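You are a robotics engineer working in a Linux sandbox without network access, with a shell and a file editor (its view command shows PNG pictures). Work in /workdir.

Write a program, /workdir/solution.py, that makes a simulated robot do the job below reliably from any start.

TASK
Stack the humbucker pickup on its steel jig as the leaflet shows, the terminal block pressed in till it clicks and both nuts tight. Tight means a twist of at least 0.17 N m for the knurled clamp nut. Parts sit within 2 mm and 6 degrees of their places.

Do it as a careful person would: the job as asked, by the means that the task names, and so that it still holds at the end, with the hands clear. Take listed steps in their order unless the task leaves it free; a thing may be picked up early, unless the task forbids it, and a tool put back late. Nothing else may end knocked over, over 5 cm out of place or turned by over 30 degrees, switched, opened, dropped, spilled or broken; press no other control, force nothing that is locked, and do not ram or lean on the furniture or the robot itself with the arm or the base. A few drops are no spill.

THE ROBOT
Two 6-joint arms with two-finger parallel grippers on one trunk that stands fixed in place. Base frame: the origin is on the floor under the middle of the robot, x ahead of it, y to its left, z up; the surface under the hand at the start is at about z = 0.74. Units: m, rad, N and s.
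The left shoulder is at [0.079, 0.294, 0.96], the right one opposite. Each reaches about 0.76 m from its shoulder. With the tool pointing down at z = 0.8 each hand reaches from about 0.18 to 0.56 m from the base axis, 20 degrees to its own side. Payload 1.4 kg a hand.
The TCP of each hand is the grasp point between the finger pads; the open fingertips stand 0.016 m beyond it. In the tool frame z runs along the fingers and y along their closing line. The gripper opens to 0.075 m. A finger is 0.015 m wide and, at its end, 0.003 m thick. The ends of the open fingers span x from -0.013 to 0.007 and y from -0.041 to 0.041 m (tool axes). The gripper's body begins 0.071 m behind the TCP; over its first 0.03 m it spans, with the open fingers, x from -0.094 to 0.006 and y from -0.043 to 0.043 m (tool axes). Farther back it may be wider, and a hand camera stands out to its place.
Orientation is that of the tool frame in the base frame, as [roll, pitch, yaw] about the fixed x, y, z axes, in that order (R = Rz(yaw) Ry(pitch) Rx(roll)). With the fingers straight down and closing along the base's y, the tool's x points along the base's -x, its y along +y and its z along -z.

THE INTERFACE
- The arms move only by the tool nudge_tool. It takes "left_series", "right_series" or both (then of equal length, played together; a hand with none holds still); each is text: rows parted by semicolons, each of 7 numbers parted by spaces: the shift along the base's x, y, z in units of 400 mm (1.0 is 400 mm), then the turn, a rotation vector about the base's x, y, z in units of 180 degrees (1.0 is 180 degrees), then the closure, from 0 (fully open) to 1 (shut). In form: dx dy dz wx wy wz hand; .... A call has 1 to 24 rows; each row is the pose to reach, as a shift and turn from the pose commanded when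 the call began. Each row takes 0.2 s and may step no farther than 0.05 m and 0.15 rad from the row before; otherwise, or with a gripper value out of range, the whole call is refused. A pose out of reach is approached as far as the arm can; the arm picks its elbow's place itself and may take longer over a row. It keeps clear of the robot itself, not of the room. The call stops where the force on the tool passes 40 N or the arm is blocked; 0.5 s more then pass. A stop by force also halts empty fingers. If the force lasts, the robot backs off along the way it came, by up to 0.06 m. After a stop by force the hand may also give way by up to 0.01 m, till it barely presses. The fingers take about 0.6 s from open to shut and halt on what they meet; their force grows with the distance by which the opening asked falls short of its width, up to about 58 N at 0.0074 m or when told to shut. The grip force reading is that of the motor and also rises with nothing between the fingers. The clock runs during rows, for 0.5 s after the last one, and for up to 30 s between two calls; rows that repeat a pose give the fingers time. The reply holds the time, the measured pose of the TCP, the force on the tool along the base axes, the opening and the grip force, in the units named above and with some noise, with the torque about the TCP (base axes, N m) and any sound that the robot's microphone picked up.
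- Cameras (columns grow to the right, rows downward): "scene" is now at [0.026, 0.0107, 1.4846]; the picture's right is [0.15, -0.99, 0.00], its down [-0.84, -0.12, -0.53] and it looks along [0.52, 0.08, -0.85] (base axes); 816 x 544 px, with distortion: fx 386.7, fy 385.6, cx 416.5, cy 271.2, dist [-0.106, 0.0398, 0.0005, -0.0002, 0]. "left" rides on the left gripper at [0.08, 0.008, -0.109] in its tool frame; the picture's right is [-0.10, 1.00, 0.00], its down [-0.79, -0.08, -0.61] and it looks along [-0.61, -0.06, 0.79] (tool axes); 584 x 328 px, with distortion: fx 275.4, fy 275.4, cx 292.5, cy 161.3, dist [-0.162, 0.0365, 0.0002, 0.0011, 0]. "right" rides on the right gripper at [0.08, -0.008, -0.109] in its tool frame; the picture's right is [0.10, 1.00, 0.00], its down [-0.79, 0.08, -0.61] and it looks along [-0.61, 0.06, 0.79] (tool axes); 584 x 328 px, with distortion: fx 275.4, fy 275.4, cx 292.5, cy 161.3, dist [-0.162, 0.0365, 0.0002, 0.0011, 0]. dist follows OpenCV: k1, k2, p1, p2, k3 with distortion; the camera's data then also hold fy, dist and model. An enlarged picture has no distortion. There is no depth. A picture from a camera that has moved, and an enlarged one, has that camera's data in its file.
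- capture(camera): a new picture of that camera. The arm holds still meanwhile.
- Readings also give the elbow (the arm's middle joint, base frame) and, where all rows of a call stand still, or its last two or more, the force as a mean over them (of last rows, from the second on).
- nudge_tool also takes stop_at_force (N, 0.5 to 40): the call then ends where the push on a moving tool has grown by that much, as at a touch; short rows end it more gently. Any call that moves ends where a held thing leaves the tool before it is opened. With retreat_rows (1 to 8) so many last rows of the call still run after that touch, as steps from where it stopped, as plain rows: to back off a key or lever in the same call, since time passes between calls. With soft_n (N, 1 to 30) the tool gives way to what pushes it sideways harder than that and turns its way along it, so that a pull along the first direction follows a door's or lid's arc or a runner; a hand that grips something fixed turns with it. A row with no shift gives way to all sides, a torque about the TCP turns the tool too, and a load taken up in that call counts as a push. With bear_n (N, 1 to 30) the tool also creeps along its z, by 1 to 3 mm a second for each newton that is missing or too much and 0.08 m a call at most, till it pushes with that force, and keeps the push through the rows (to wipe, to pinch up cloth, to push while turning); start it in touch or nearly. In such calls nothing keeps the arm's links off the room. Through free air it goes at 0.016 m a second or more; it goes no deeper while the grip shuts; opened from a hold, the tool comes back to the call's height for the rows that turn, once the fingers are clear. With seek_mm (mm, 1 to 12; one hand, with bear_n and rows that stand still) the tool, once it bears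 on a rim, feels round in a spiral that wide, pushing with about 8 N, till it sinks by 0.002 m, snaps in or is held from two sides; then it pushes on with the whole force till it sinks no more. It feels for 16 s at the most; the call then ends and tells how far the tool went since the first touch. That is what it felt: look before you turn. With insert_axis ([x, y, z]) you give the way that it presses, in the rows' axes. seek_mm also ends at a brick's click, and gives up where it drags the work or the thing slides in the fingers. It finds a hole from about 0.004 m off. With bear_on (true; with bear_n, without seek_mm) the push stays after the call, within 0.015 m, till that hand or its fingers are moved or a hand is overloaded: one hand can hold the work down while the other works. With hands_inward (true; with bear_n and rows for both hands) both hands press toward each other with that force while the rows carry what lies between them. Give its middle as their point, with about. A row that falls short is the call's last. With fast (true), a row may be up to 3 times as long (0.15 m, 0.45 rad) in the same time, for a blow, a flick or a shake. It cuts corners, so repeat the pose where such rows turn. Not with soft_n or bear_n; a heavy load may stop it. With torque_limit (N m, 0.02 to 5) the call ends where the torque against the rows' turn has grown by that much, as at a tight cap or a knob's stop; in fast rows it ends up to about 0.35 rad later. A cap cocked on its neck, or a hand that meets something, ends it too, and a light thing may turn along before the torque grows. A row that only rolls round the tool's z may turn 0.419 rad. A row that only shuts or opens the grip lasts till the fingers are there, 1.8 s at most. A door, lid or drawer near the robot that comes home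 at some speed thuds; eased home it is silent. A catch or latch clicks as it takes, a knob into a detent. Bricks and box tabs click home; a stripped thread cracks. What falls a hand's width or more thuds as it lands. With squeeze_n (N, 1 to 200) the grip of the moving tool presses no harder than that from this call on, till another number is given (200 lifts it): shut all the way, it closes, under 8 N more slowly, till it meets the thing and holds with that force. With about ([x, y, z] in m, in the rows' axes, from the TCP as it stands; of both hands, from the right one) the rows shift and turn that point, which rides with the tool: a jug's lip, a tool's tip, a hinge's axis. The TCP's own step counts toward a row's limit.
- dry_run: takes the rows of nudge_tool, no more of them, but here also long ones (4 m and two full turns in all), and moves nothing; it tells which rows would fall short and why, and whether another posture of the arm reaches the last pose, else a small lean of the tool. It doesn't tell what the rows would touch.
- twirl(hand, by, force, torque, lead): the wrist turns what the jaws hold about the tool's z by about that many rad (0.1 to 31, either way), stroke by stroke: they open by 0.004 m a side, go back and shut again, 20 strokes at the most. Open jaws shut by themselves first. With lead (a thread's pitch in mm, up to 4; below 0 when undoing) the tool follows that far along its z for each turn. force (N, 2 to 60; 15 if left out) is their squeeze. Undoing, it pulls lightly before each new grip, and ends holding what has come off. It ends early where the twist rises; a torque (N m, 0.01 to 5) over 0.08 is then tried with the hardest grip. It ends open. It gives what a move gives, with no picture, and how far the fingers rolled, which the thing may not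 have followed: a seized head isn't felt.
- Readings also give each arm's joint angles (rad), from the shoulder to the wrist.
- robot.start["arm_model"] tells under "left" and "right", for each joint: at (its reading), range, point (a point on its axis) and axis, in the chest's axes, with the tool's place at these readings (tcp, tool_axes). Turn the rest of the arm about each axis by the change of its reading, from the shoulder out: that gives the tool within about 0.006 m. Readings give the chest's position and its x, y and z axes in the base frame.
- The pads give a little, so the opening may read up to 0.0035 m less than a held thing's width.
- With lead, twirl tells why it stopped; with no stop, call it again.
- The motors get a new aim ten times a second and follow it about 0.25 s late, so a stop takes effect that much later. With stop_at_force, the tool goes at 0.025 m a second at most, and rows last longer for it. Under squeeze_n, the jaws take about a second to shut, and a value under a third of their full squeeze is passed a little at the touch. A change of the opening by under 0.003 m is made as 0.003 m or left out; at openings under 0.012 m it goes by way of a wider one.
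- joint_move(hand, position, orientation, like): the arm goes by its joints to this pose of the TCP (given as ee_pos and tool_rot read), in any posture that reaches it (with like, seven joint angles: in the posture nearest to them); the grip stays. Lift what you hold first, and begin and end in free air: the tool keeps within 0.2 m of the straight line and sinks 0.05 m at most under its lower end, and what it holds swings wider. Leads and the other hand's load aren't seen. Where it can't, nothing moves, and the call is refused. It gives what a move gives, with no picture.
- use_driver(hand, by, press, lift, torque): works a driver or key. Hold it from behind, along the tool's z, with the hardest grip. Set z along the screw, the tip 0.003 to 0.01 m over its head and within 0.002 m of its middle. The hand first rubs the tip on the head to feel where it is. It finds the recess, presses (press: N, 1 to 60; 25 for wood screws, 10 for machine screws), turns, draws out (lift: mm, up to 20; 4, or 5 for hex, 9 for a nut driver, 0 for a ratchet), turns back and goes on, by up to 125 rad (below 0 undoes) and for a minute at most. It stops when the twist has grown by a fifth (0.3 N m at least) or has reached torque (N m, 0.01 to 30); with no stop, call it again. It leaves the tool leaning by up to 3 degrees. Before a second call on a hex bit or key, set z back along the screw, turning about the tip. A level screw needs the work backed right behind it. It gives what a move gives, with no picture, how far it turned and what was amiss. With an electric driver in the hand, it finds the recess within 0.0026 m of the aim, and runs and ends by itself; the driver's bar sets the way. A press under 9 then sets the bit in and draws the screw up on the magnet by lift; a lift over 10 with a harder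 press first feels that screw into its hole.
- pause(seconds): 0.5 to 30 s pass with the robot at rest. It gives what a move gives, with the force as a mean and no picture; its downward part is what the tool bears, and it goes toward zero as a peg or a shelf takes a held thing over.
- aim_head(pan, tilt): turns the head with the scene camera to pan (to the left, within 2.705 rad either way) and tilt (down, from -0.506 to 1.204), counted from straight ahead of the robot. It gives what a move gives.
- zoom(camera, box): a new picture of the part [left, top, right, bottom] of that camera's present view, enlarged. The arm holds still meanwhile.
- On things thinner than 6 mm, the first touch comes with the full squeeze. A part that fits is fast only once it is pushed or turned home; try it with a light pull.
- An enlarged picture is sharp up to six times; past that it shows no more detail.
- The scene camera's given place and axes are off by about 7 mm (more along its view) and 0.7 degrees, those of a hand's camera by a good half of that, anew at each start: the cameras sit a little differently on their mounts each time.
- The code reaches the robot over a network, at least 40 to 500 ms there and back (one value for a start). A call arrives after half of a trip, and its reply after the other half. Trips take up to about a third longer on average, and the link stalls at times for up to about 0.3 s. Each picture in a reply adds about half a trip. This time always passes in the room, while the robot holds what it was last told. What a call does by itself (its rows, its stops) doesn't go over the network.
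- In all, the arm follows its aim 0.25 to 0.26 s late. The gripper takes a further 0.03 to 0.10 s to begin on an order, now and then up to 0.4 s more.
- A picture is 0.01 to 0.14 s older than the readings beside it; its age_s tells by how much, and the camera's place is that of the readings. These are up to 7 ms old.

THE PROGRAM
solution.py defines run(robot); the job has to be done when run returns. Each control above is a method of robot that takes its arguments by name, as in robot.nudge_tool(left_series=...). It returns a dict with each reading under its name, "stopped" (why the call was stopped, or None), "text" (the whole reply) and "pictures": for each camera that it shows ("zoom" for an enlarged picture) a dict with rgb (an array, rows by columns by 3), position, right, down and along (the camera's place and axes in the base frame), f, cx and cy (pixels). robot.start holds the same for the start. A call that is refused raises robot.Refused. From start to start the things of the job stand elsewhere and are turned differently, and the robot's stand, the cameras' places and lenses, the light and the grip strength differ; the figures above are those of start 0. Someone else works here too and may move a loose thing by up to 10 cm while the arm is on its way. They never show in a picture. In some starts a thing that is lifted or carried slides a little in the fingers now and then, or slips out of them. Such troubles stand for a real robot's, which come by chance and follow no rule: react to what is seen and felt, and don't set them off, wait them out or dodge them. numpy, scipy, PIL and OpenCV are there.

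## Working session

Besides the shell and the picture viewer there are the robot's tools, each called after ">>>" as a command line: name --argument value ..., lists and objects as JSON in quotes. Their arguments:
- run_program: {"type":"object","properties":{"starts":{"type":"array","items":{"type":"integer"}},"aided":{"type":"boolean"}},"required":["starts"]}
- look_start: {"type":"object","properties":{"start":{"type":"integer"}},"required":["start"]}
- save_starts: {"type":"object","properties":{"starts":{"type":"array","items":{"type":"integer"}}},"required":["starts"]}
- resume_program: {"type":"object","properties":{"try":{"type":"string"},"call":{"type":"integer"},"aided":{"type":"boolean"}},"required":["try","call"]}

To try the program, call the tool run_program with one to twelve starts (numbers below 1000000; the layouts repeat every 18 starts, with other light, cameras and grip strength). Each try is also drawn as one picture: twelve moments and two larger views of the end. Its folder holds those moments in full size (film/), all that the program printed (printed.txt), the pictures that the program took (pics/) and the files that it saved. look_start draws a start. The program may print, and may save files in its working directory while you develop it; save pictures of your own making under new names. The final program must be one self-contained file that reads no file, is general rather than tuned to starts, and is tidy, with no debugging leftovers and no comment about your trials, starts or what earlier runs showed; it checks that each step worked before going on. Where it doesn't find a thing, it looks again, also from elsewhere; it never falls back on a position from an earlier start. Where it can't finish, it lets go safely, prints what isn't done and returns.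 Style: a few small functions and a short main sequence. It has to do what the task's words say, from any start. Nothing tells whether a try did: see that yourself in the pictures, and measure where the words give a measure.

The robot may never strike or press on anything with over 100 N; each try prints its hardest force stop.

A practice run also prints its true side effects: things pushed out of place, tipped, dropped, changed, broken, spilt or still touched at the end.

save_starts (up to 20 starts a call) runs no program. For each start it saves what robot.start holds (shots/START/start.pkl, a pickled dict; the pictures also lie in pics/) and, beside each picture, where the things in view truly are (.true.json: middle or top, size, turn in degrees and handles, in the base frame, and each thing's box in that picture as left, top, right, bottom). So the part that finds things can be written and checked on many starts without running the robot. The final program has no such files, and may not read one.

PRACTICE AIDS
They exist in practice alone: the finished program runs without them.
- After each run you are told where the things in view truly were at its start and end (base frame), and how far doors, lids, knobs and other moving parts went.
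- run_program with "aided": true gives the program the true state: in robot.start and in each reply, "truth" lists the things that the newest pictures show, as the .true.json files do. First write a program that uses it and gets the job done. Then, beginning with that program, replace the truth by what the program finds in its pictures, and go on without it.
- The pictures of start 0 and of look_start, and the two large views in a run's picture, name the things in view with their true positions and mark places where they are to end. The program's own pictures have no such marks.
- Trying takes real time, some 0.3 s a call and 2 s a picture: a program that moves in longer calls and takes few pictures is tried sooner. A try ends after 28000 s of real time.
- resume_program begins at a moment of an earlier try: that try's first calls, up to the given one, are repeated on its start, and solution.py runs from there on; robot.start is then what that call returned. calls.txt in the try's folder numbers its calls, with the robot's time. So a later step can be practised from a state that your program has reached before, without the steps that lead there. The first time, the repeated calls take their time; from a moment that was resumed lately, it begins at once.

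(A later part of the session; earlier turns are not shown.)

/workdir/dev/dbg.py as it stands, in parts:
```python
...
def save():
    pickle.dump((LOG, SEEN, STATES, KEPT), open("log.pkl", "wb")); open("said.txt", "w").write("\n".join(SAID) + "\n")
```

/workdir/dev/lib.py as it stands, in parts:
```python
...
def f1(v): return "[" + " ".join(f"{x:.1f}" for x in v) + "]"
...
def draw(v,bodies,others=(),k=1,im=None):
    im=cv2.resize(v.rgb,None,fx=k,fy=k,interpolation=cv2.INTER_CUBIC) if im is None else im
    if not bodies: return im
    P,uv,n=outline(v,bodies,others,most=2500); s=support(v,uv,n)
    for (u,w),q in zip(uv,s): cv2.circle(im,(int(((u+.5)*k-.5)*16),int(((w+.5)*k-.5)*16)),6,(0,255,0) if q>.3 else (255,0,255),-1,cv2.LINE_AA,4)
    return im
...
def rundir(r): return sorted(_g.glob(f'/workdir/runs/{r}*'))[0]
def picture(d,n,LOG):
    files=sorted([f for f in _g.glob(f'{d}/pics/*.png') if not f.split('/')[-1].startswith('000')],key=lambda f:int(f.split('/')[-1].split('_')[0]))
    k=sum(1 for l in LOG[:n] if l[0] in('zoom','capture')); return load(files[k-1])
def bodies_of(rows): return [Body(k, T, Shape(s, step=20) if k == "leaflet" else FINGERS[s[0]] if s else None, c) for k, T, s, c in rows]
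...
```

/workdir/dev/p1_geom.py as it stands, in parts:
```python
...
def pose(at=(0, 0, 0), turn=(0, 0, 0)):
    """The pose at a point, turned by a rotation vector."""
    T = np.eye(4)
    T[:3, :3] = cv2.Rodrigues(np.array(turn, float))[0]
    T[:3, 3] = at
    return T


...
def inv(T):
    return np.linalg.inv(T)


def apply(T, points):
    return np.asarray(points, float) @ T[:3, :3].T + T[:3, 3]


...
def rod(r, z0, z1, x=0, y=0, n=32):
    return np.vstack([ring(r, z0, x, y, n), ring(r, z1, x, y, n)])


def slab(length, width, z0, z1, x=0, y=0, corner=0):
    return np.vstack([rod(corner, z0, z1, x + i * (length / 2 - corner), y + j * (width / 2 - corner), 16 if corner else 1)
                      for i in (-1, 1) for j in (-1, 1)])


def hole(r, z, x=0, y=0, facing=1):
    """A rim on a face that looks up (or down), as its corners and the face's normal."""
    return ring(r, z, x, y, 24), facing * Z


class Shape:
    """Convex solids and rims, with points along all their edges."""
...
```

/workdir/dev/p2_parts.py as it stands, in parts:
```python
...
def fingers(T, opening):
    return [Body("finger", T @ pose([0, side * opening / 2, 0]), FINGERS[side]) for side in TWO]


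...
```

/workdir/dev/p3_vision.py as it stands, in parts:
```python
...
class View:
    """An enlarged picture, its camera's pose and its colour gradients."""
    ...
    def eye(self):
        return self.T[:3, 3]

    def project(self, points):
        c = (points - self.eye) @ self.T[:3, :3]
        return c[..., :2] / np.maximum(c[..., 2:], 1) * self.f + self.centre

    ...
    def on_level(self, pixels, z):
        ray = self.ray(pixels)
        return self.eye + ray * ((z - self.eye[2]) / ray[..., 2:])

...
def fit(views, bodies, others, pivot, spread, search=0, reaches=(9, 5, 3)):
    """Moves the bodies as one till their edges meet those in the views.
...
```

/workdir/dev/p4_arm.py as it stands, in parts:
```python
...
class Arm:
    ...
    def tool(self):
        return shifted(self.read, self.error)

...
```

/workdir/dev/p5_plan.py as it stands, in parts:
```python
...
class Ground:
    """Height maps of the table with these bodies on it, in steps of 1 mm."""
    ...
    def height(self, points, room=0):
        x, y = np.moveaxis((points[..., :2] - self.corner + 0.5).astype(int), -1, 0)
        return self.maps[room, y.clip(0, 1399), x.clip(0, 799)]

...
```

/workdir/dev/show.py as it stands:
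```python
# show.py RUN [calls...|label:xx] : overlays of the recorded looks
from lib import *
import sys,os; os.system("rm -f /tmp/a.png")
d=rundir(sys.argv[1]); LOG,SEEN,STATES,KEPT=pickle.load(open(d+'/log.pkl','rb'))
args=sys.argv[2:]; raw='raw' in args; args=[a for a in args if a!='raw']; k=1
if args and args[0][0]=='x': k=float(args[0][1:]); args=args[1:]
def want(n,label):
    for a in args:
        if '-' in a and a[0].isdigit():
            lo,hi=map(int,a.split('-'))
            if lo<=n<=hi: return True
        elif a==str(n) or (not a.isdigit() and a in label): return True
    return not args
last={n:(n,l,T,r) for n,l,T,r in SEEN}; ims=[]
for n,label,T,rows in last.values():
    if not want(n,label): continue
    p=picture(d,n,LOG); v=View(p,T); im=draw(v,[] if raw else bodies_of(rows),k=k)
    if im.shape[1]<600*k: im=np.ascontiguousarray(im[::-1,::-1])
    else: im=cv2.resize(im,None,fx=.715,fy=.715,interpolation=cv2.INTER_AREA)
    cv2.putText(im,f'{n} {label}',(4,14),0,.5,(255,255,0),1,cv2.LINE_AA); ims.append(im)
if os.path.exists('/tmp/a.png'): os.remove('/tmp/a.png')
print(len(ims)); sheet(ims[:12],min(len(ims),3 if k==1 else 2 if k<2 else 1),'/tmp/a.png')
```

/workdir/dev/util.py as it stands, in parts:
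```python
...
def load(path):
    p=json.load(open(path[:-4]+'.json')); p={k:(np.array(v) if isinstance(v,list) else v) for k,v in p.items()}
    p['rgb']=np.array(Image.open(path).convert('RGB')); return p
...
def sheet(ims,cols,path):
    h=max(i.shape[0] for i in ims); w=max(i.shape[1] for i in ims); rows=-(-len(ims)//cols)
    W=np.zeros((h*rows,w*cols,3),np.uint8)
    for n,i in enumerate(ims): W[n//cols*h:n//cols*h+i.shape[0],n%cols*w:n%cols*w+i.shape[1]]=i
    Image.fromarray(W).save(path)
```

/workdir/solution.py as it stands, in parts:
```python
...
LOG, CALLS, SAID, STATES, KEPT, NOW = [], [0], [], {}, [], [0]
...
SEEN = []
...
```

```bash
cd /workdir/dev; export OMP_NUM_THREADS=1; tail -n +4 ../runs/017_start0/said.txt; tail -n +4 ../runs/017_start2/said.txt; python show.py 017_start0 48-80
```

```text
29 checkpoint 1
29 1 plate  at [428.7 272.6 767.7] left cost 3 tilt -0 skew 0 rest False
34  pick 0.73 0.87 part [-0.9 -1.0 0.0][-0.0 -0.0 0.0] err [1.9 2.7 3.4][0.1 -1.0 0.8] miss [1.6 2.0 32.5][0.1 0.8 0.2]
36  pick 0.72 0.82 part [0.2 -1.0 0.0][-0.0 -0.0 1.2] err [1.5 1.9 3.2][-0.0 -1.1 0.7] miss [-0.5 0.8 -0.1][-0.1 0.0 -1.1]
37  closed 57.0 of 58 force 58.3 moved [-0.7 0.3 0.0][-0.1 0.0 -1.2]
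41   hold 0.87 [-0.2 -0.1 0.4][-0.5 -0.2 1.4] tries (0.0, 0, 1.5)
41  wide 0.61 0.66 stack [-0.8 -0.2 0.0][-0.0 0.0 0.4] err [3.1 1.5 2.5][0.0 -1.2 0.6] miss [2.0 -0.6 14.1][-0.4 0.1 0.8]
43   hold 0.91 [0.1 -0.1 -0.0][0.0 -0.3 0.1] tries (0.0, 0, 0.2)
43  close 0.69 err [2.0 1.9 1.2][-0.1 -1.2 0.7] miss [-0.2 -0.0 4.3][-0.0 -0.4 0.1]
44  stir 2 miss [-1.5 0.3 -8.3][0.2 0.5 -0.2]
45  lowered to 4.3 miss [-0.1 0.3 7.0][-0.2 -0.3 0.1]
48  placed 0.68 0.88 off [-0.8 1.0 1.7][-0.6 0.6 -0.3]
48 checkpoint 2
48 2 block  at [632.2 249.2 756.0] left cost 17 tilt 30 skew 0 rest [350.9 -61.0 745.0]
51  pick 0.76 0.93 part [1.2 -0.3 0.0][0.0 -0.0 2.7] err [0.5 1.7 2.0][-0.1 -1.5 0.7] miss [-2.5 1.1 19.7][-0.3 -0.5 -2.5]
53  pick 0.76 0.81 part [-0.7 0.0 0.0][-0.0 -0.0 -2.5] err [1.1 2.2 1.2][-0.1 -1.2 0.6] miss [0.5 -1.2 0.4][0.1 -0.0 2.3]
54  closed 16.7 of 16.6 force 57.9 moved [0.5 -1.2 0.3][0.1 -0.1 2.2]
58   hold 0.93 [-0.2 -0.0 -0.0][-0.7 -0.7 0.0] tries (0.0, 0, 0.5)
60  rest 0.67 err [2.5 4.2 0.3][-0.6 -0.9 0.4] miss [1.2 -0.8 1.1][-0.3 0.1 -0.1]
62 checkpoint 2
62 2 block  at [348.7 -58.5 745.0] right cost 8 tilt -40 skew 0 rest False
69  pick 0.71 0.73 part [-1.9 -2.4 0.0][-0.0 0.0 -2.7] err [13.4 0.1 1.9][-3.4 0.9 4.2] miss [10.9 9.3 22.9][-1.1 0.9 2.8]
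71  pick 0.51 0.66 part [-0.2 0.5 -0.0][-0.0 -0.0 0.9] err [14.3 0.1 2.9][-3.4 0.7 3.9] miss [1.8 -0.3 6.8][-0.2 -0.8 -1.0]
73  pick 0.69 0.66 part [1.3 0.7 -0.0][-0.0 -0.0 0.6] err [15.1 0.7 3.2][-3.5 0.8 4.1] miss [0.7 1.2 6.5][-0.1 -0.3 -0.4]
75  pick 0.71 0.67 part [0.1 0.3 -0.0][-0.0 -0.0 0.5] err [15.5 1.2 3.4][-3.5 0.9 4.1] miss [0.6 0.7 6.6][-0.2 -0.1 -0.3]
77  pick 0.71 0.65 part [0.5 0.1 0.0][-0.0 -0.0 -0.4] err [14.9 1.7 3.2][-3.6 1.1 4.2] miss [-0.2 0.7 6.5][-0.4 0.0 0.7]
79 TROUBLE the fingers don't get round it
29 checkpoint 1
29 1 plate  at [422.0 277.6 767.6] left cost 3 tilt 0 skew 0 rest False
34  pick 0.71 0.89 part [-0.8 -1.4 0.0][0.0 -0.0 0.3] err [-6.9 9.8 1.5][-1.3 -0.0 4.4] miss [-1.0 1.8 31.4][0.1 0.1 -0.0]
36  pick 0.75 0.88 part [-0.1 -0.8 0.0][-0.0 -0.0 0.7] err [-6.7 10.3 1.6][-1.5 0.0 4.4] miss [0.7 2.1 0.8][-0.3 0.0 -0.7]
38  pick 0.74 0.90 part [0.2 -0.7 0.0][-0.0 -0.0 1.0] err [-6.7 10.8 1.6][-1.8 0.0 4.4] miss [0.9 0.9 1.5][-0.1 -0.0 -1.0]
39  closed 56.9 of 58 force 55.5 moved [1.0 1.2 1.3][-0.1 -0.1 -1.0]
43   hold 0.92 [0.1 -0.2 0.9][0.1 0.7 0.1] tries (0.0, 0, 1.5)
43  wide 0.77 0.96 stack [1.0 -0.0 1.1][-0.4 -2.3 -0.0] err [-2.4 9.2 -0.2][-0.5 -0.3 4.0] miss [2.3 0.9 13.5][1.2 3.2 -0.0]
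45   hold 0.93 [0.0 0.0 0.0][0.1 -0.0 0.0] tries (0.0, 0, 0.2)
45  close 0.81 err [-2.7 9.5 -0.4][-0.6 -0.3 4.0] miss [-0.3 1.1 4.4][0.2 0.1 -0.2]
46  stir 2 miss [-1.1 1.3 -1.7][0.3 0.5 0.2]
47  stir 3.5 miss [-1.8 0.9 -1.7][0.2 0.5 0.2]
48   hold 0.95 [-0.0 -0.0 0.0][0.0 0.2 -0.0] tries (0.0, 0, 0.2)
48  close 0.84 err [-2.0 10.1 -0.1][-0.7 -0.4 4.1] miss [-1.1 1.5 -1.4][0.1 0.7 0.3]
50   hold 0.92 [0.0 -0.0 0.1][0.1 0.0 0.0] tries (0.0, 0, 0.2)
50  close 0.80 err [-2.3 10.6 -0.8][-0.6 -0.2 4.0] miss [0.3 -1.1 3.6][-0.0 -0.1 -0.0]
51  stir 2 miss [-0.9 1.4 -8.4][0.4 0.2 0.1]
52  lowered to 3.2 miss [-1.9 1.2 23.0][-0.4 -0.1 0.0]
55  placed 0.79 0.88 off [-0.4 0.2 -0.7][-0.0 1.3 0.3]
55 checkpoint 2
55 2 block  at [570.9 2.8 756.0] right cost 17 tilt 30 skew 0 rest [301.0 161.6 745.0]
61  pick 0.73 0.77 part [0.8 0.6 0.0][-0.0 -0.0 -3.8] err [-2.4 4.1 -7.0][-2.3 0.4 0.3] miss [-2.2 4.5 16.5][-0.1 0.6 3.2]
63  pick 0.74 0.55 part [3.8 0.6 0.0][-0.0 0.0 1.3] err [0.1 3.6 -10.4][-2.9 2.5 1.4] miss [-0.9 -0.7 -1.9][-0.7 1.8 -0.1]
65  pick 0.75 0.55 part [1.0 -0.5 0.0][0.0 -0.0 0.1] err [-0.5 3.7 -9.0][-2.0 2.2 1.9] miss [-2.4 -0.2 -2.8][0.8 -0.2 0.5]
67  pick 0.80 0.54 part [-0.2 -0.2 0.0][0.0 -0.0 -0.0] err [-0.9 3.5 -9.2][-1.7 2.2 1.9] miss [-1.8 -1.6 -2.4][0.3 0.2 -0.2]
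69  pick 0.74 0.53 part [-0.2 -0.2 0.0][-0.0 -0.0 -0.7] err [-1.7 3.9 -8.3][-1.9 2.3 1.8] miss [0.8 1.0 1.8][-0.1 -0.1 0.8]
70  closed 16.8 of 16.6 force 55.9 moved [0.9 1.0 2.0][-0.2 -0.1 0.7]
74   hold 0.80 [0.3 -0.4 -0.1][1.0 -0.0 0.0] tries (0.0, 0, 0.5)
76  rest 0.65 err [-0.6 7.1 -8.9][-3.2 0.5 0.3] miss [1.3 1.6 2.9][0.5 -0.4 -0.0]
78 checkpoint 2
78 2 block  at [302.3 168.0 745.0] left cost 8 tilt -40 skew 0 rest False
84  pick 0.77 0.31 part [-7.9 -0.3 -0.0][0.0 -0.0 1.1] err [1.6 10.4 -0.4][-0.0 -0.3 3.5] miss [10.7 0.8 21.2][0.8 -0.0 -1.6]
86  pick 0.00 0.26 part [1.2 -0.0 0.0][0.0 -0.0 0.6] err [1.6 10.4 -0.4][-0.0 -0.3 3.5] miss [-1.8 -0.9 5.1][-0.4 0.3 -0.5]
86 TROUBLE it is not where it was
9
```

View /tmp/a.png

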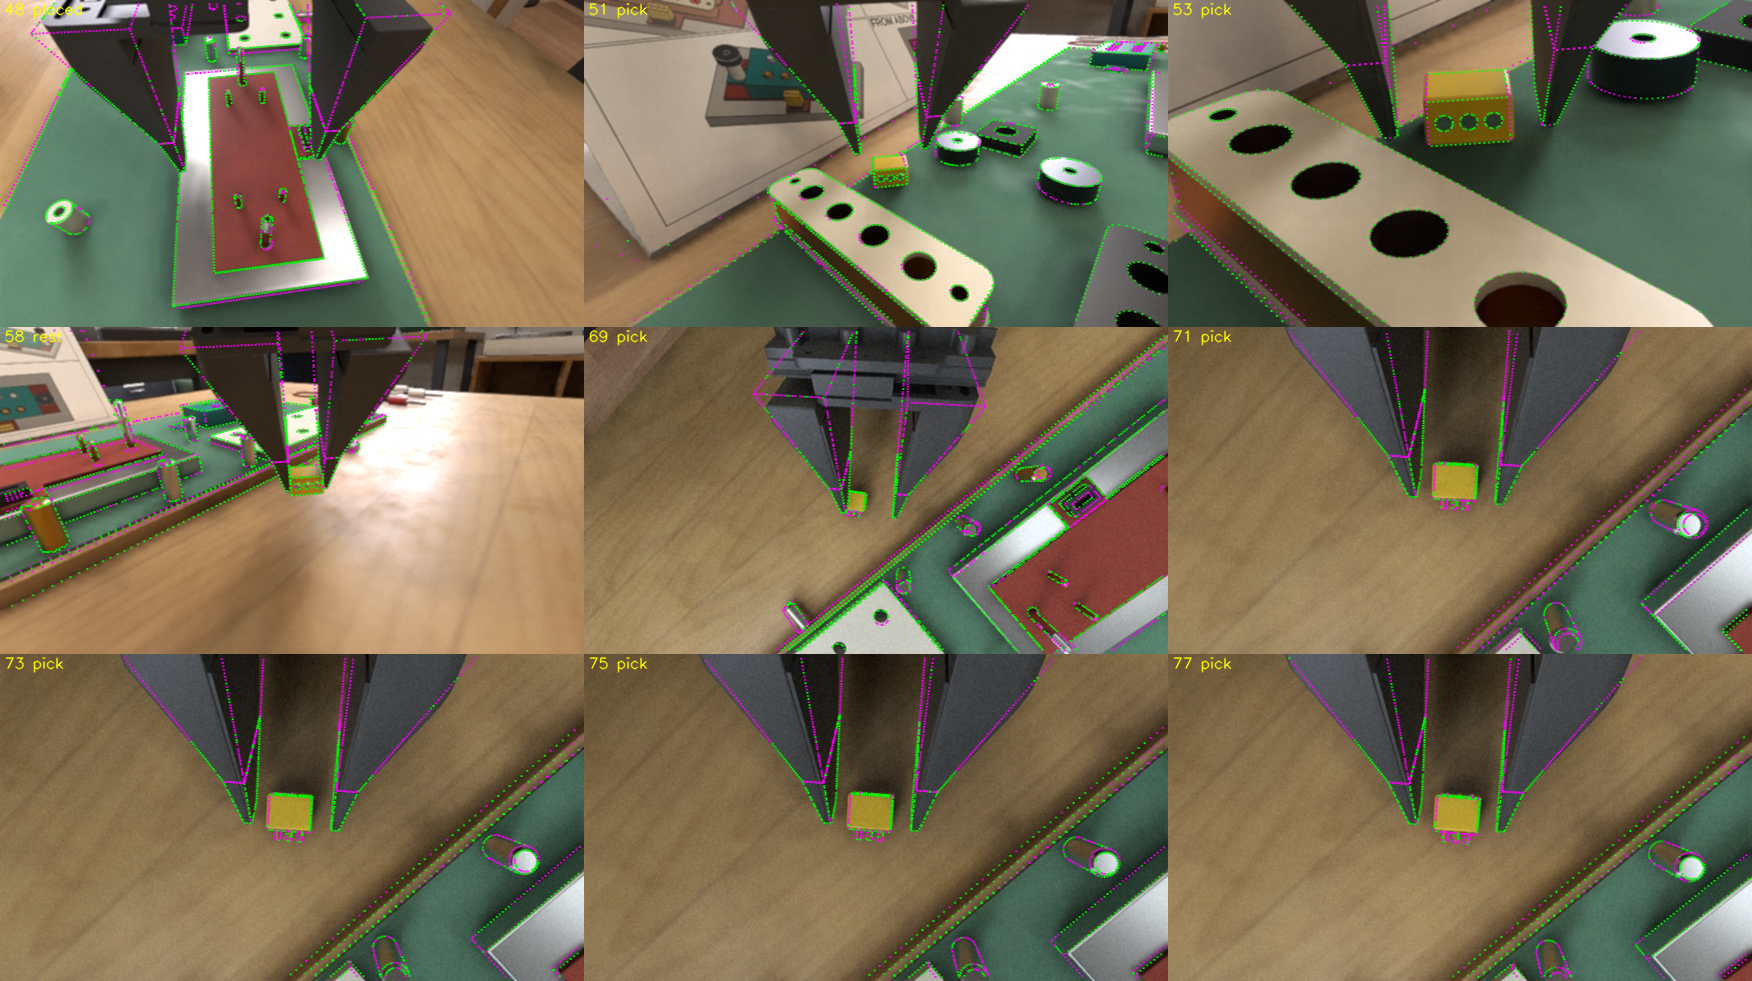

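```bash
cd /workdir/dev; export OMP_NUM_THREADS=1; cat > calls.py <<'E'
from lib import *
import sys
d=rundir(sys.argv[1]); LOG=pickle.load(open(d+'/log.pkl','rb'))[0]; a,b=map(int,sys.argv[2].split('-'))
for n in range(a,min(b,len(LOG))+1):
    name,k,r=LOG[n-1]
    if name!='nudge_tool': continue
    s='left' if 'left_series' in k else 'right'; last=np.array(k[s+'_series'].split(';')[-1].split(),float)
    print(n,s[0],f"{r['t']:.1f}",'cmd',f1(last[:3]*400),'pos',f1(1000*np.array(r[s+'_ee_pos'])),'F',r[s+'_contact_force'],'M',r[s+'_moment'],'q',np.round(r[s+'_joint angles'],2).tolist(),f"w{1000*r[s+'_gripper_width']:.1f}",r['stopped'] or '')
E
python calls.py 017_start0 66-79;  python calls.py 017_start2 60-86; python show.py 017_start2 55-90; ls ../runs/017_start0/film | head -20
```

```text
66 r 179.6 cmd [201.6 142.9 -83.8] pos [364.1 -348.9 913.1] F [-2.8, -0.5, -0.8] M [0.01, -0.01, 0.02] q [0.09, 0.42, 0.0, 1.68, 1.2, 1.89, -0.59] w31.1 
67 r 185.1 cmd [-31.0 307.1 -134.8] pos [335.9 -42.9 784.1] F [-0.5, -1.6, 0.8] M [0.0, 0.03, -0.02] q [1.1, 0.91, 0.0, 1.6, 0.88, 2.19, -1.09] w31.1 
68 r 188.1 cmd [-0.0 0.0 -5.7] pos [336.5 -43.0 776.2] F [-0.1, -0.1, -0.4] M [0.0, -0.01, -0.01] q [1.1, 0.94, 0.0, 1.59, 0.88, 2.19, -1.09] w31.1 
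70 r 193.0 cmd [-10.6 -9.5 -22.6] pos [326.2 -52.2 759.0] F [-0.1, -2.3, 2.3] M [0.21, 0.1, 0.07] q [1.11, 0.96, 0.0, 1.63, 0.83, 2.19, -1.02] w30.8 
72 r 198.1 cmd [-1.5 0.4 -3.9] pos [325.5 -50.7 758.5] F [-1.0, -0.6, 3.9] M [0.35, 0.25, 0.04] q [1.11, 0.96, 0.0, 1.65, 0.81, 2.19, -1.04] w30.8 
74 r 203.2 cmd [-0.2 -0.6 -3.4] pos [324.9 -51.5 758.4] F [-0.4, -2.8, 5.0] M [0.37, 0.29, 0.13] q [1.11, 0.95, 0.0, 1.66, 0.8, 2.19, -1.05] w30.8 
76 r 208.2 cmd [-0.5 -0.5 -3.4] pos [325.2 -51.7 758.5] F [-1.9, -0.9, 7.2] M [0.64, 0.42, 0.12] q [1.11, 0.95, 0.0, 1.67, 0.79, 2.2, -1.06] w30.8 
78 r 213.3 cmd [0.7 -0.5 -3.2] pos [323.7 -52.1 757.9] F [-2.1, -2.9, 8.3] M [0.82, 0.44, 0.3] q [1.11, 0.95, 0.0, 1.66, 0.8, 2.19, -1.04] w30.8 
60 r 166.7 cmd [3.9 -3.2 6.2] pos [572.2 3.6 791.7] F [-6.8, -5.2, 0.0] M [0.05, -0.05, 0.0] q [0.55, 1.18, 0.0, 0.8, 0.65, 1.69, 0.27] w31.0 
62 r 171.2 cmd [1.6 -4.2 -16.2] pos [574.8 -0.3 776.7] F [6.0, 2.4, -0.6] M [-0.04, 0.05, 0.07] q [0.55, 1.18, 0.0, 0.84, 0.59, 1.72, 0.32] w31.0 
64 r 175.4 cmd [1.0 1.0 2.7] pos [574.9 -0.5 774.5] F [-3.4, -2.4, 0.5] M [0.05, -0.03, 0.07] q [0.55, 1.15, 0.0, 0.93, 0.5, 1.72, 0.31] w31.0 
66 r 179.1 cmd [2.0 -0.2 0.7] pos [575.7 -1.8 775.1] F [1.3, 1.6, -0.2] M [0.01, 0.03, 0.03] q [0.55, 1.17, 0.0, 0.89, 0.54, 1.74, 0.32] w31.0 
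68 r 182.9 cmd [1.0 0.8 1.3] pos [578.9 0.1 778.4] F [-1.9, -0.7, 0.1] M [0.02, -0.01, 0.01] q [0.55, 1.18, 0.0, 0.86, 0.56, 1.74, 0.31] w31.0 
70 r 184.2 cmd [0.0 0.0 0.0] pos [579.0 0.1 778.6] F [-0.9, 1.1, 0.0] M [0.02, -0.03, 0.0] q [0.55, 1.18, 0.0, 0.86, 0.56, 1.74, 0.31] w16.8 
71 r 185.8 cmd [-0.0 0.0 23.0] pos [576.7 -0.5 796.0] F [-0.2, 0.4, -0.5] M [0.02, -0.03, 0.0] q [0.55, 1.15, 0.0, 0.83, 0.62, 1.74, 0.31] w16.8 
72 r 191.4 cmd [-275.7 165.1 24.5] pos [303.6 166.8 832.0] F [-0.5, 0.3, 0.3] M [-0.08, -0.03, -0.02] q [1.05, 0.77, 0.0, 1.4, 0.44, 1.34, -0.44] w16.8 
73 r 194.6 cmd [0.0 -0.0 -39.3] pos [303.5 164.4 789.6] F [0.5, -0.6, -0.1] M [-0.01, -0.02, -0.02] q [1.05, 0.84, 0.0, 1.46, 0.32, 1.33, -0.44] w16.8 
75 r 198.8 cmd [-1.7 -3.6 -17.7] pos [301.0 164.0 771.8] F [2.1, 3.4, -1.7] M [-0.03, 0.03, 0.05] q [1.04, 0.87, 0.0, 1.47, 0.28, 1.31, -0.46] w16.8 
76 r 200.6 cmd [-0.4 -2.7 -4.8] pos [302.5 162.6 771.1] F [-0.9, -0.7, -0.5] M [0.02, -0.02, -0.03] q [1.04, 0.87, 0.0, 1.48, 0.27, 1.31, -0.46] w16.8 
77 r 201.7 cmd [0.0 0.0 0.0] pos [301.5 161.5 770.0] F [-0.1, -0.3, 0.2] M [0.02, -0.01, 0.05] q [1.04, 0.87, 0.0, 1.48, 0.28, 1.31, -0.46] w30.7 
78 r 203.9 cmd [0.7 1.6 31.9] pos [301.1 158.5 791.5] F [-0.1, -0.1, -0.8] M [0.02, -0.01, 0.01] q [1.04, 0.83, 0.0, 1.46, 0.35, 1.31, -0.46] w30.7 
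79 r 209.5 cmd [159.2 -393.8 122.7] pos [461.5 -233.9 918.5] F [1.6, 1.2, -0.7] M [0.0, 0.0, 0.02] q [0.12, 0.44, 0.0, 1.52, 0.9, 1.4, -0.3] w30.7 
80 r 215.0 cmd [-289.2 -270.8 86.8] pos [172.3 -503.2 1006.0] F [0.6, 1.5, -0.9] M [-0.03, -0.03, 0.07] q [-1.08, 0.04, 0.0, 1.69, 1.44, 1.54, -0.06] w30.7 
81 r 218.0 cmd [-0.0 0.0 0.0] pos [171.9 -504.4 1006.4] F [-0.4, 0.9, -0.8] M [0.0, 0.01, 0.01] q [-1.08, 0.04, 0.0, 1.68, 1.44, 1.53, -0.06] w30.7 
82 l 223.6 cmd [131.3 -320.5 -203.5] pos [305.4 170.5 797.7] F [-0.3, -0.5, 0.9] M [0.04, -0.01, 0.01] q [-0.04, 0.47, 0.0, 2.41, 0.34, 0.9, 1.44] w30.5 
83 l 226.6 cmd [0.0 0.0 -20.7] pos [303.1 169.8 776.8] F [0.3, 0.1, 0.1] M [0.0, 0.01, -0.02] q [-0.04, 0.56, 0.0, 2.41, 0.26, 0.89, 1.44] w30.5 
85 l 231.4 cmd [-11.8 -0.8 -20.7] pos [291.7 168.1 760.7] F [-1.8, 1.6, 7.6] M [0.75, -0.22, 0.25] q [-0.04, 0.62, 0.0, 2.48, 0.13, 0.87, 1.47] w30.2 
9
00_0s.png
01_7s.png
02_45s.png
03_58s.png
04_72s.png
05_90s.png
06_110s.png
07_126s.png
08_143s.png
09_161s.png
10_198s.png
11_214s.png
```

View /tmp/a.png

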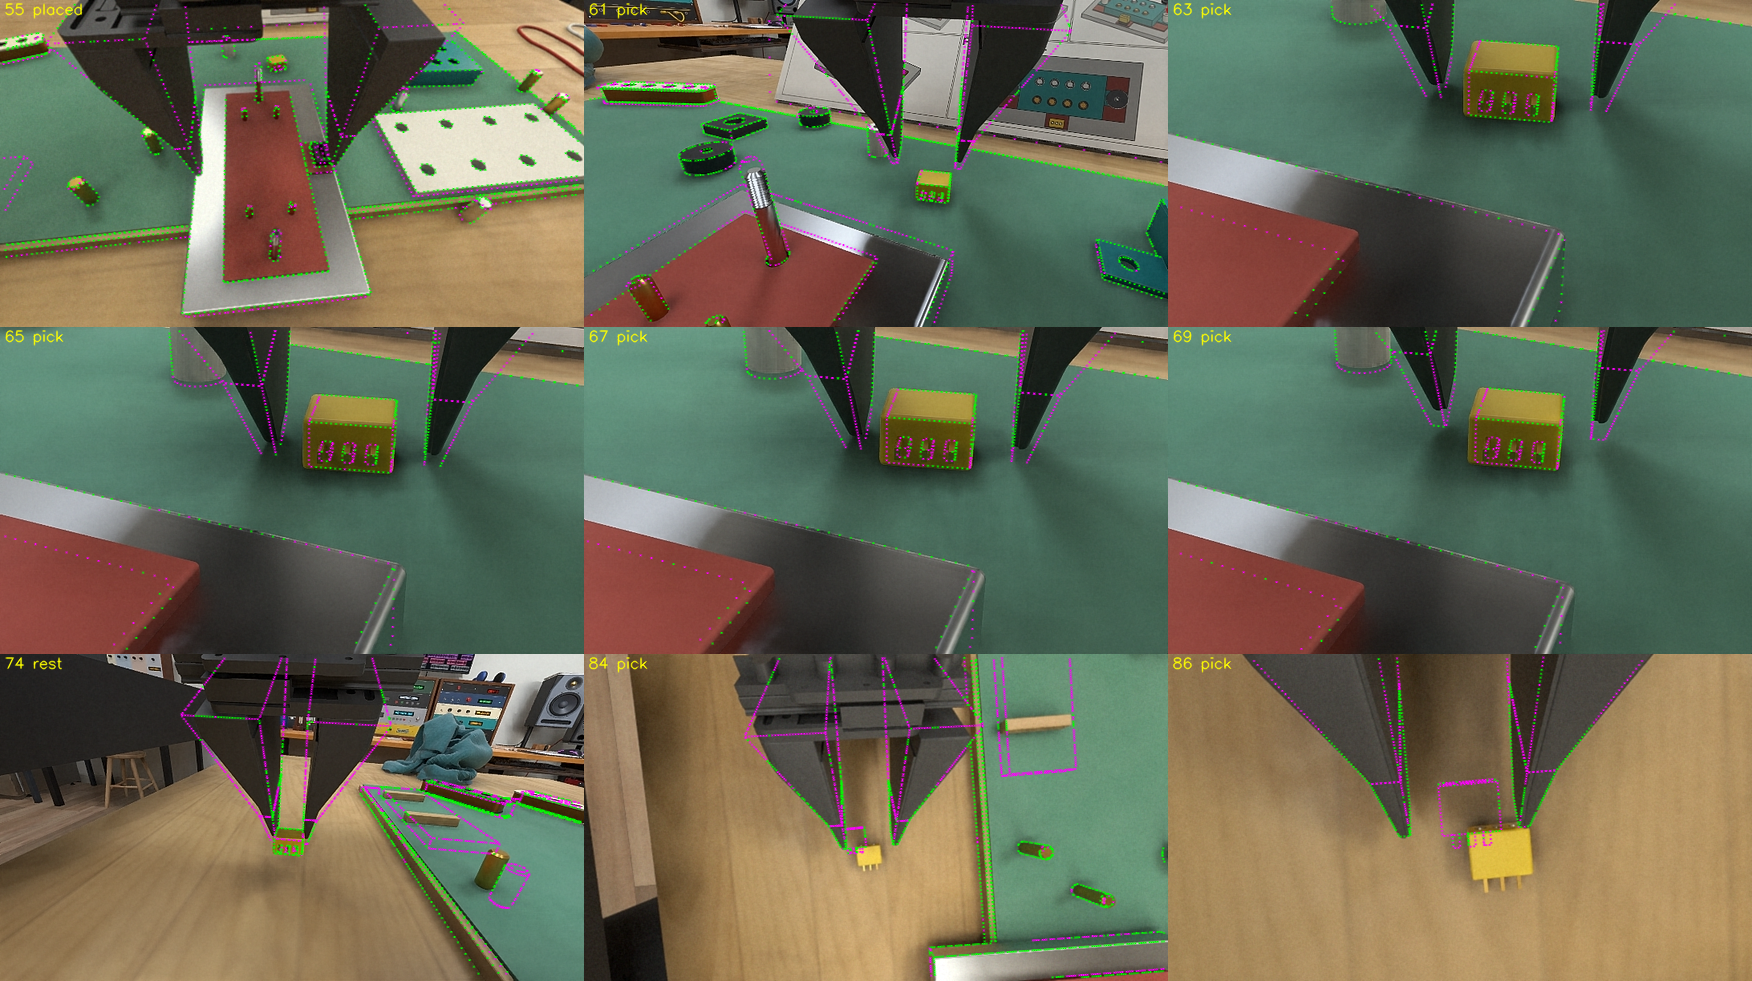

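```bash
cd /workdir/dev; export OMP_NUM_THREADS=1; cat > t_touch.py <<'E'
from lib import *
for r,n in (('017_start0',77),('017_start2',86)):
    d=rundir(r); LOG,SEEN,S,K=pickle.load(open(d+'/log.pkl','rb'))
    _,l,T,rows=[s for s in SEEN if s[0]==n][-1]; B=bodies_of(rows); F=[b for b in B if b.kind=='finger']; tool=F[0].T.copy(); tool[:3,3]=(F[0].T[:3,3]+F[1].T[:3,3])/2
    g=Ground([b for b in B if b.kind not in('finger','block')]); print(f1(tool[:3,3]),np.round(tool[:3,:3],2).tolist(), 'board',f1(B[0].T[:3,3]))
    for p in [(-5,15,16),(-28,15,-10),(-78,15,-66),(-94,43,-71),(-94,-43,-71),(-94,0,-71),(-100,45,-100),(-100,-45,-100)]:
        w=apply(tool,p); print(p,f1(w),'ground',g.height(w),g.height(w,3),g.height(w,4))
E
python t_touch.py; rm -f /tmp/a.png; python - <<'E'
from PIL import Image
a=Image.open('/workdir/runs/017_start0/film/11_214s.png'); print(a.size); a.save('/tmp/a.png')
E
```

```text
[340.1 -50.0 761.7] [[0.54, -0.71, 0.45], [-0.54, -0.7, -0.46], [0.65, 0.0, -0.76]] board [522.3 52.6 751.0]
(-5, 15, 16) [334.0 -65.2 746.3] ground 740.0 740.0 740.0
(-28, 15, -10) [309.9 -40.7 751.3] ground 740.0 740.0 740.0
(-78, 15, -66) [257.8 12.3 761.8] ground 740.0 740.0 740.0
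(-94, 43, -71) [227.0 3.6 755.4] ground 740.0 740.0 740.0
(-94, -43, -71) [288.2 64.0 755.0] ground 740.0 740.0 740.0
(-94, 0, -71) [257.6 33.8 755.2] ground 740.0 740.0 740.0
(-100, 45, -100) [209.2 18.9 773.7] ground 740.0 740.0 740.0
(-100, -45, -100) [273.4 82.0 773.2] ground 740.0 740.0 740.0
[293.3 178.5 760.3] [[0.02, -1.0, 0.01], [-0.76, -0.02, -0.65], [0.65, 0.01, -0.76]] board [516.7 57.8 751.0]
(-5, 15, 16) [278.4 171.6 745.0] ground 740.0 740.0 740.0
(-28, 15, -10) [277.7 206.0 749.9] ground 740.0 740.0 740.0
(-78, 15, -66) [276.2 280.3 760.0] ground 740.0 740.0 740.0
(-94, 43, -71) [247.9 295.2 753.6] ground 740.0 740.0 740.0
(-94, -43, -71) [333.9 296.9 753.1] ground 740.0 740.0 740.0
(-94, 0, -71) [290.9 296.0 753.4] ground 740.0 740.0 740.0
(-100, 45, -100) [245.5 318.5 771.8] ground 740.0 740.0 740.0
(-100, -45, -100) [335.5 320.3 771.3] ground 740.0 740.0 740.0
(640, 400)
```

View /workdir/runs/017_start0/film.png

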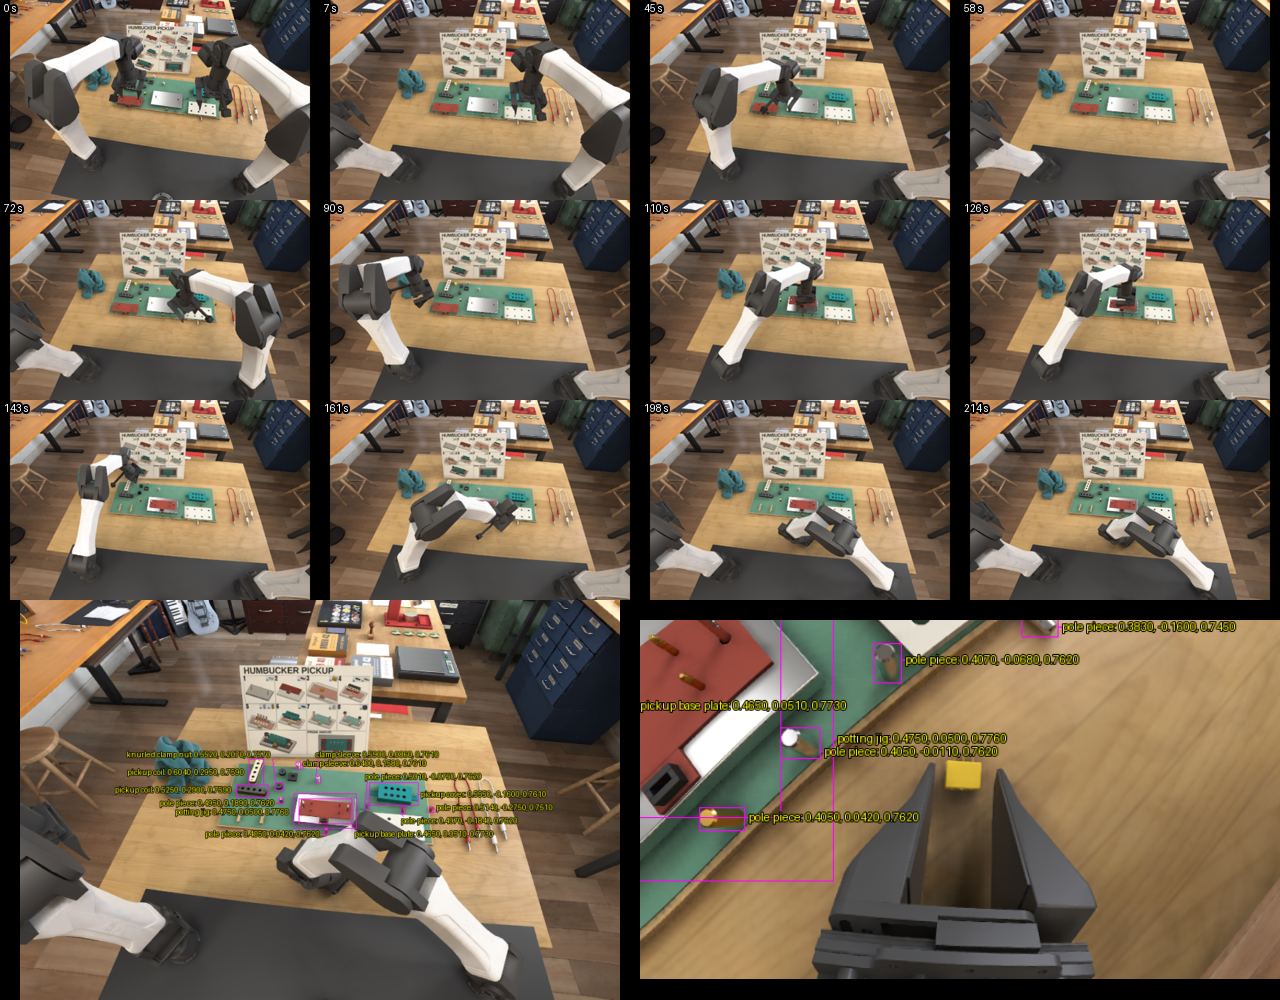

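```bash
cd /workdir/dev; export OMP_NUM_THREADS=1; rm -f /tmp/a.png; cat > t_cal.py <<'E'
from lib import *
ims=[]
for r in ('017_start0','017_start2'):
    d=rundir(r); LOG,SEEN,S,K=pickle.load(open(d+'/log.pkl','rb')); st=pickle.loads(S[min(S)])
    zs=[n+1 for n,l in enumerate(LOG[:29]) if l[0]=='zoom' and l[1]['camera']!='scene']
    for i,side in enumerate(('left','right')):
        mount=st[4][i][0]['mount']; p0=load(d+f'/pics/000_{side}.png'); print(r,side,f1(mount[:3,3]))
        for n in zs[3*i:3*i+2]:
            v=View(picture(d,n,LOG),mount); w=1000*LOG[n-2][2][side+'_gripper_width']
            ims.append(np.ascontiguousarray(draw(v,fingers(np.eye(4),w))[::-1,::-1]))
sheet(ims[2:],2,'/tmp/a.png')
E
python t_cal.py
```

```text
017_start0 left [82.2 7.2 -107.5]
017_start0 right [83.7 -10.6 -111.4]
017_start2 left [80.6 5.5 -110.7]
017_start2 right [79.4 -11.6 -108.6]
```

View /tmp/a.png

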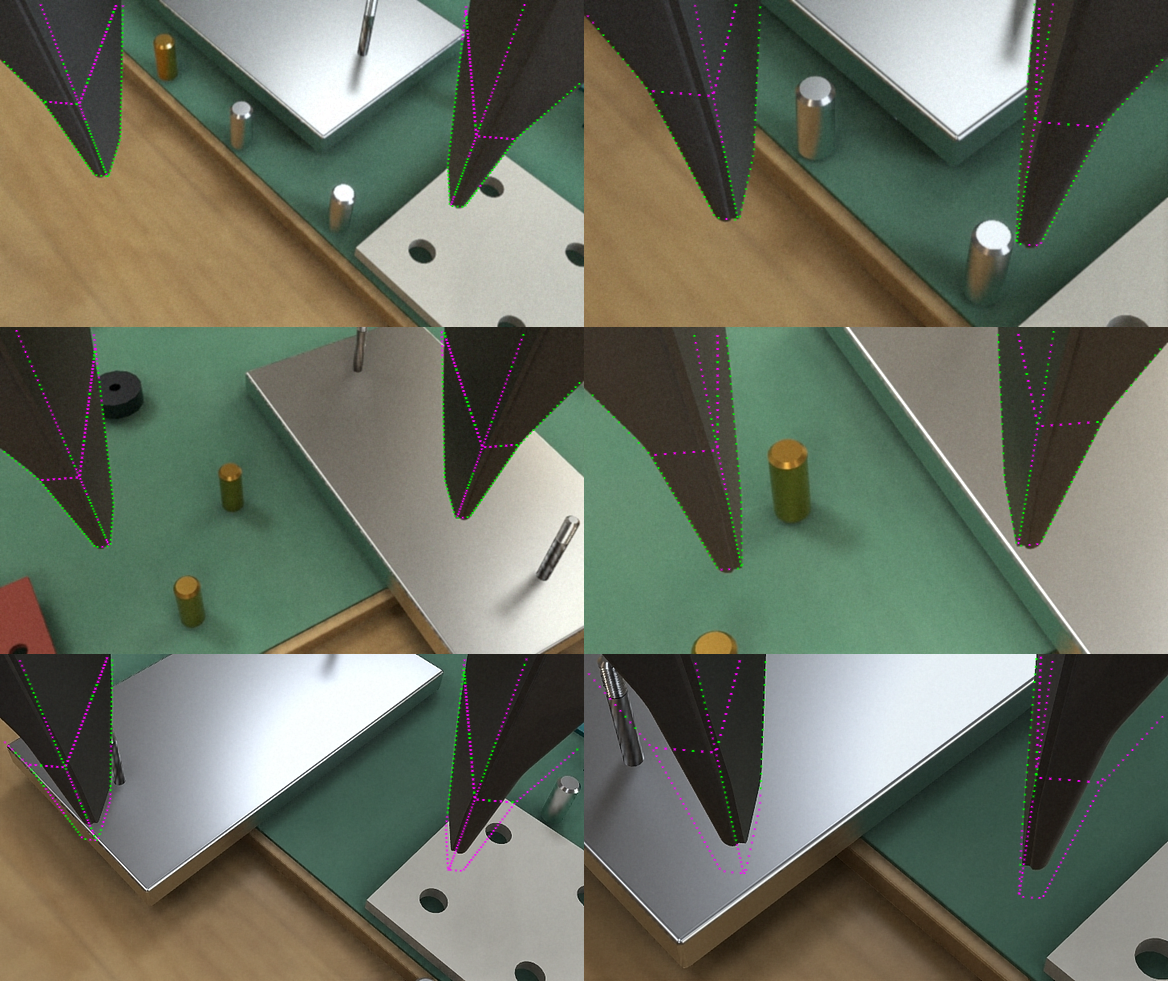

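```bash
cd /workdir/dev; export OMP_NUM_THREADS=1; rm -f /tmp/a.png; cat > t_m.py <<'E'
from lib import *
def get(r,n):
    d=rundir(r); LOG,SEEN,S,K=pickle.load(open(d+'/log.pkl','rb')); _,l,T,rows=[s for s in SEEN if s[0]==n][-1]
    return View(picture(d,n,LOG),T),bodies_of(rows)
def crop(v,P,bodies,others,half=70,k=4):
    im=draw(v,bodies,others,k=k); u,w=(v.project(P)*k).astype(int); im=np.pad(im,((400,400),(400,400),(0,0)))
    return np.ascontiguousarray(im[w+400-half*3:w+400+half*3,u+400-half*4:u+400+half*4][::-1,::-1])
if __name__=='__main__':
  SH=Shape([slab(18,10,0,14)]+[rod(.6,-5,0,i*5,n=12) for i in (-1,0,1)],[hole(1.8,14,i*5) for i in (-1,0,1)],step=1)
  ims=[]
  for r,n,sh in (('017_start2',86,[7,-11,0]),('017_start0',77,[0,0,0]),('017_start0',53,[0,0,0]),('017_start2',67,[0,0,0])):
    v,B=get(r,n); b=[b for b in B if b.kind=='block'][0]; b.shape=SH; F=[f for f in B if f.kind=='finger']; b.T=pose(sh)@b.T
    for s in (8,2,0):
        M,share=fit([v],[b],F,pose(b.middle),[3,3,3,.01,.01,.1],s); b.T=M@b.T
    print(n,share,f1(b.middle)); ims.append(crop(v,b.middle,[b],F))
  sheet(ims,2,'/tmp/a.png')
  v,B=get('017_start2',84); bd=B[0]
  for px in [(420,63),(487,60),(487,70),(419,75)]:
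    print(f1(apply(inv(bd.T),v.on_level(v.size-1-np.array(px),760))))
E
python t_m.py
```

```text
86 0.8269230769230769 [304.3 152.9 738.8]
77 0.8811188811188811 [348.5 -60.2 739.1]
53 0.9875776397515528 [633.3 248.0 755.8]
67 0.8518518518518519 [573.2 2.9 757.4]
[-189.7 -109.1 9.0]
[-188.9 -59.1 9.0]
[-181.8 -59.5 9.0]
[-181.5 -110.4 9.0]
```

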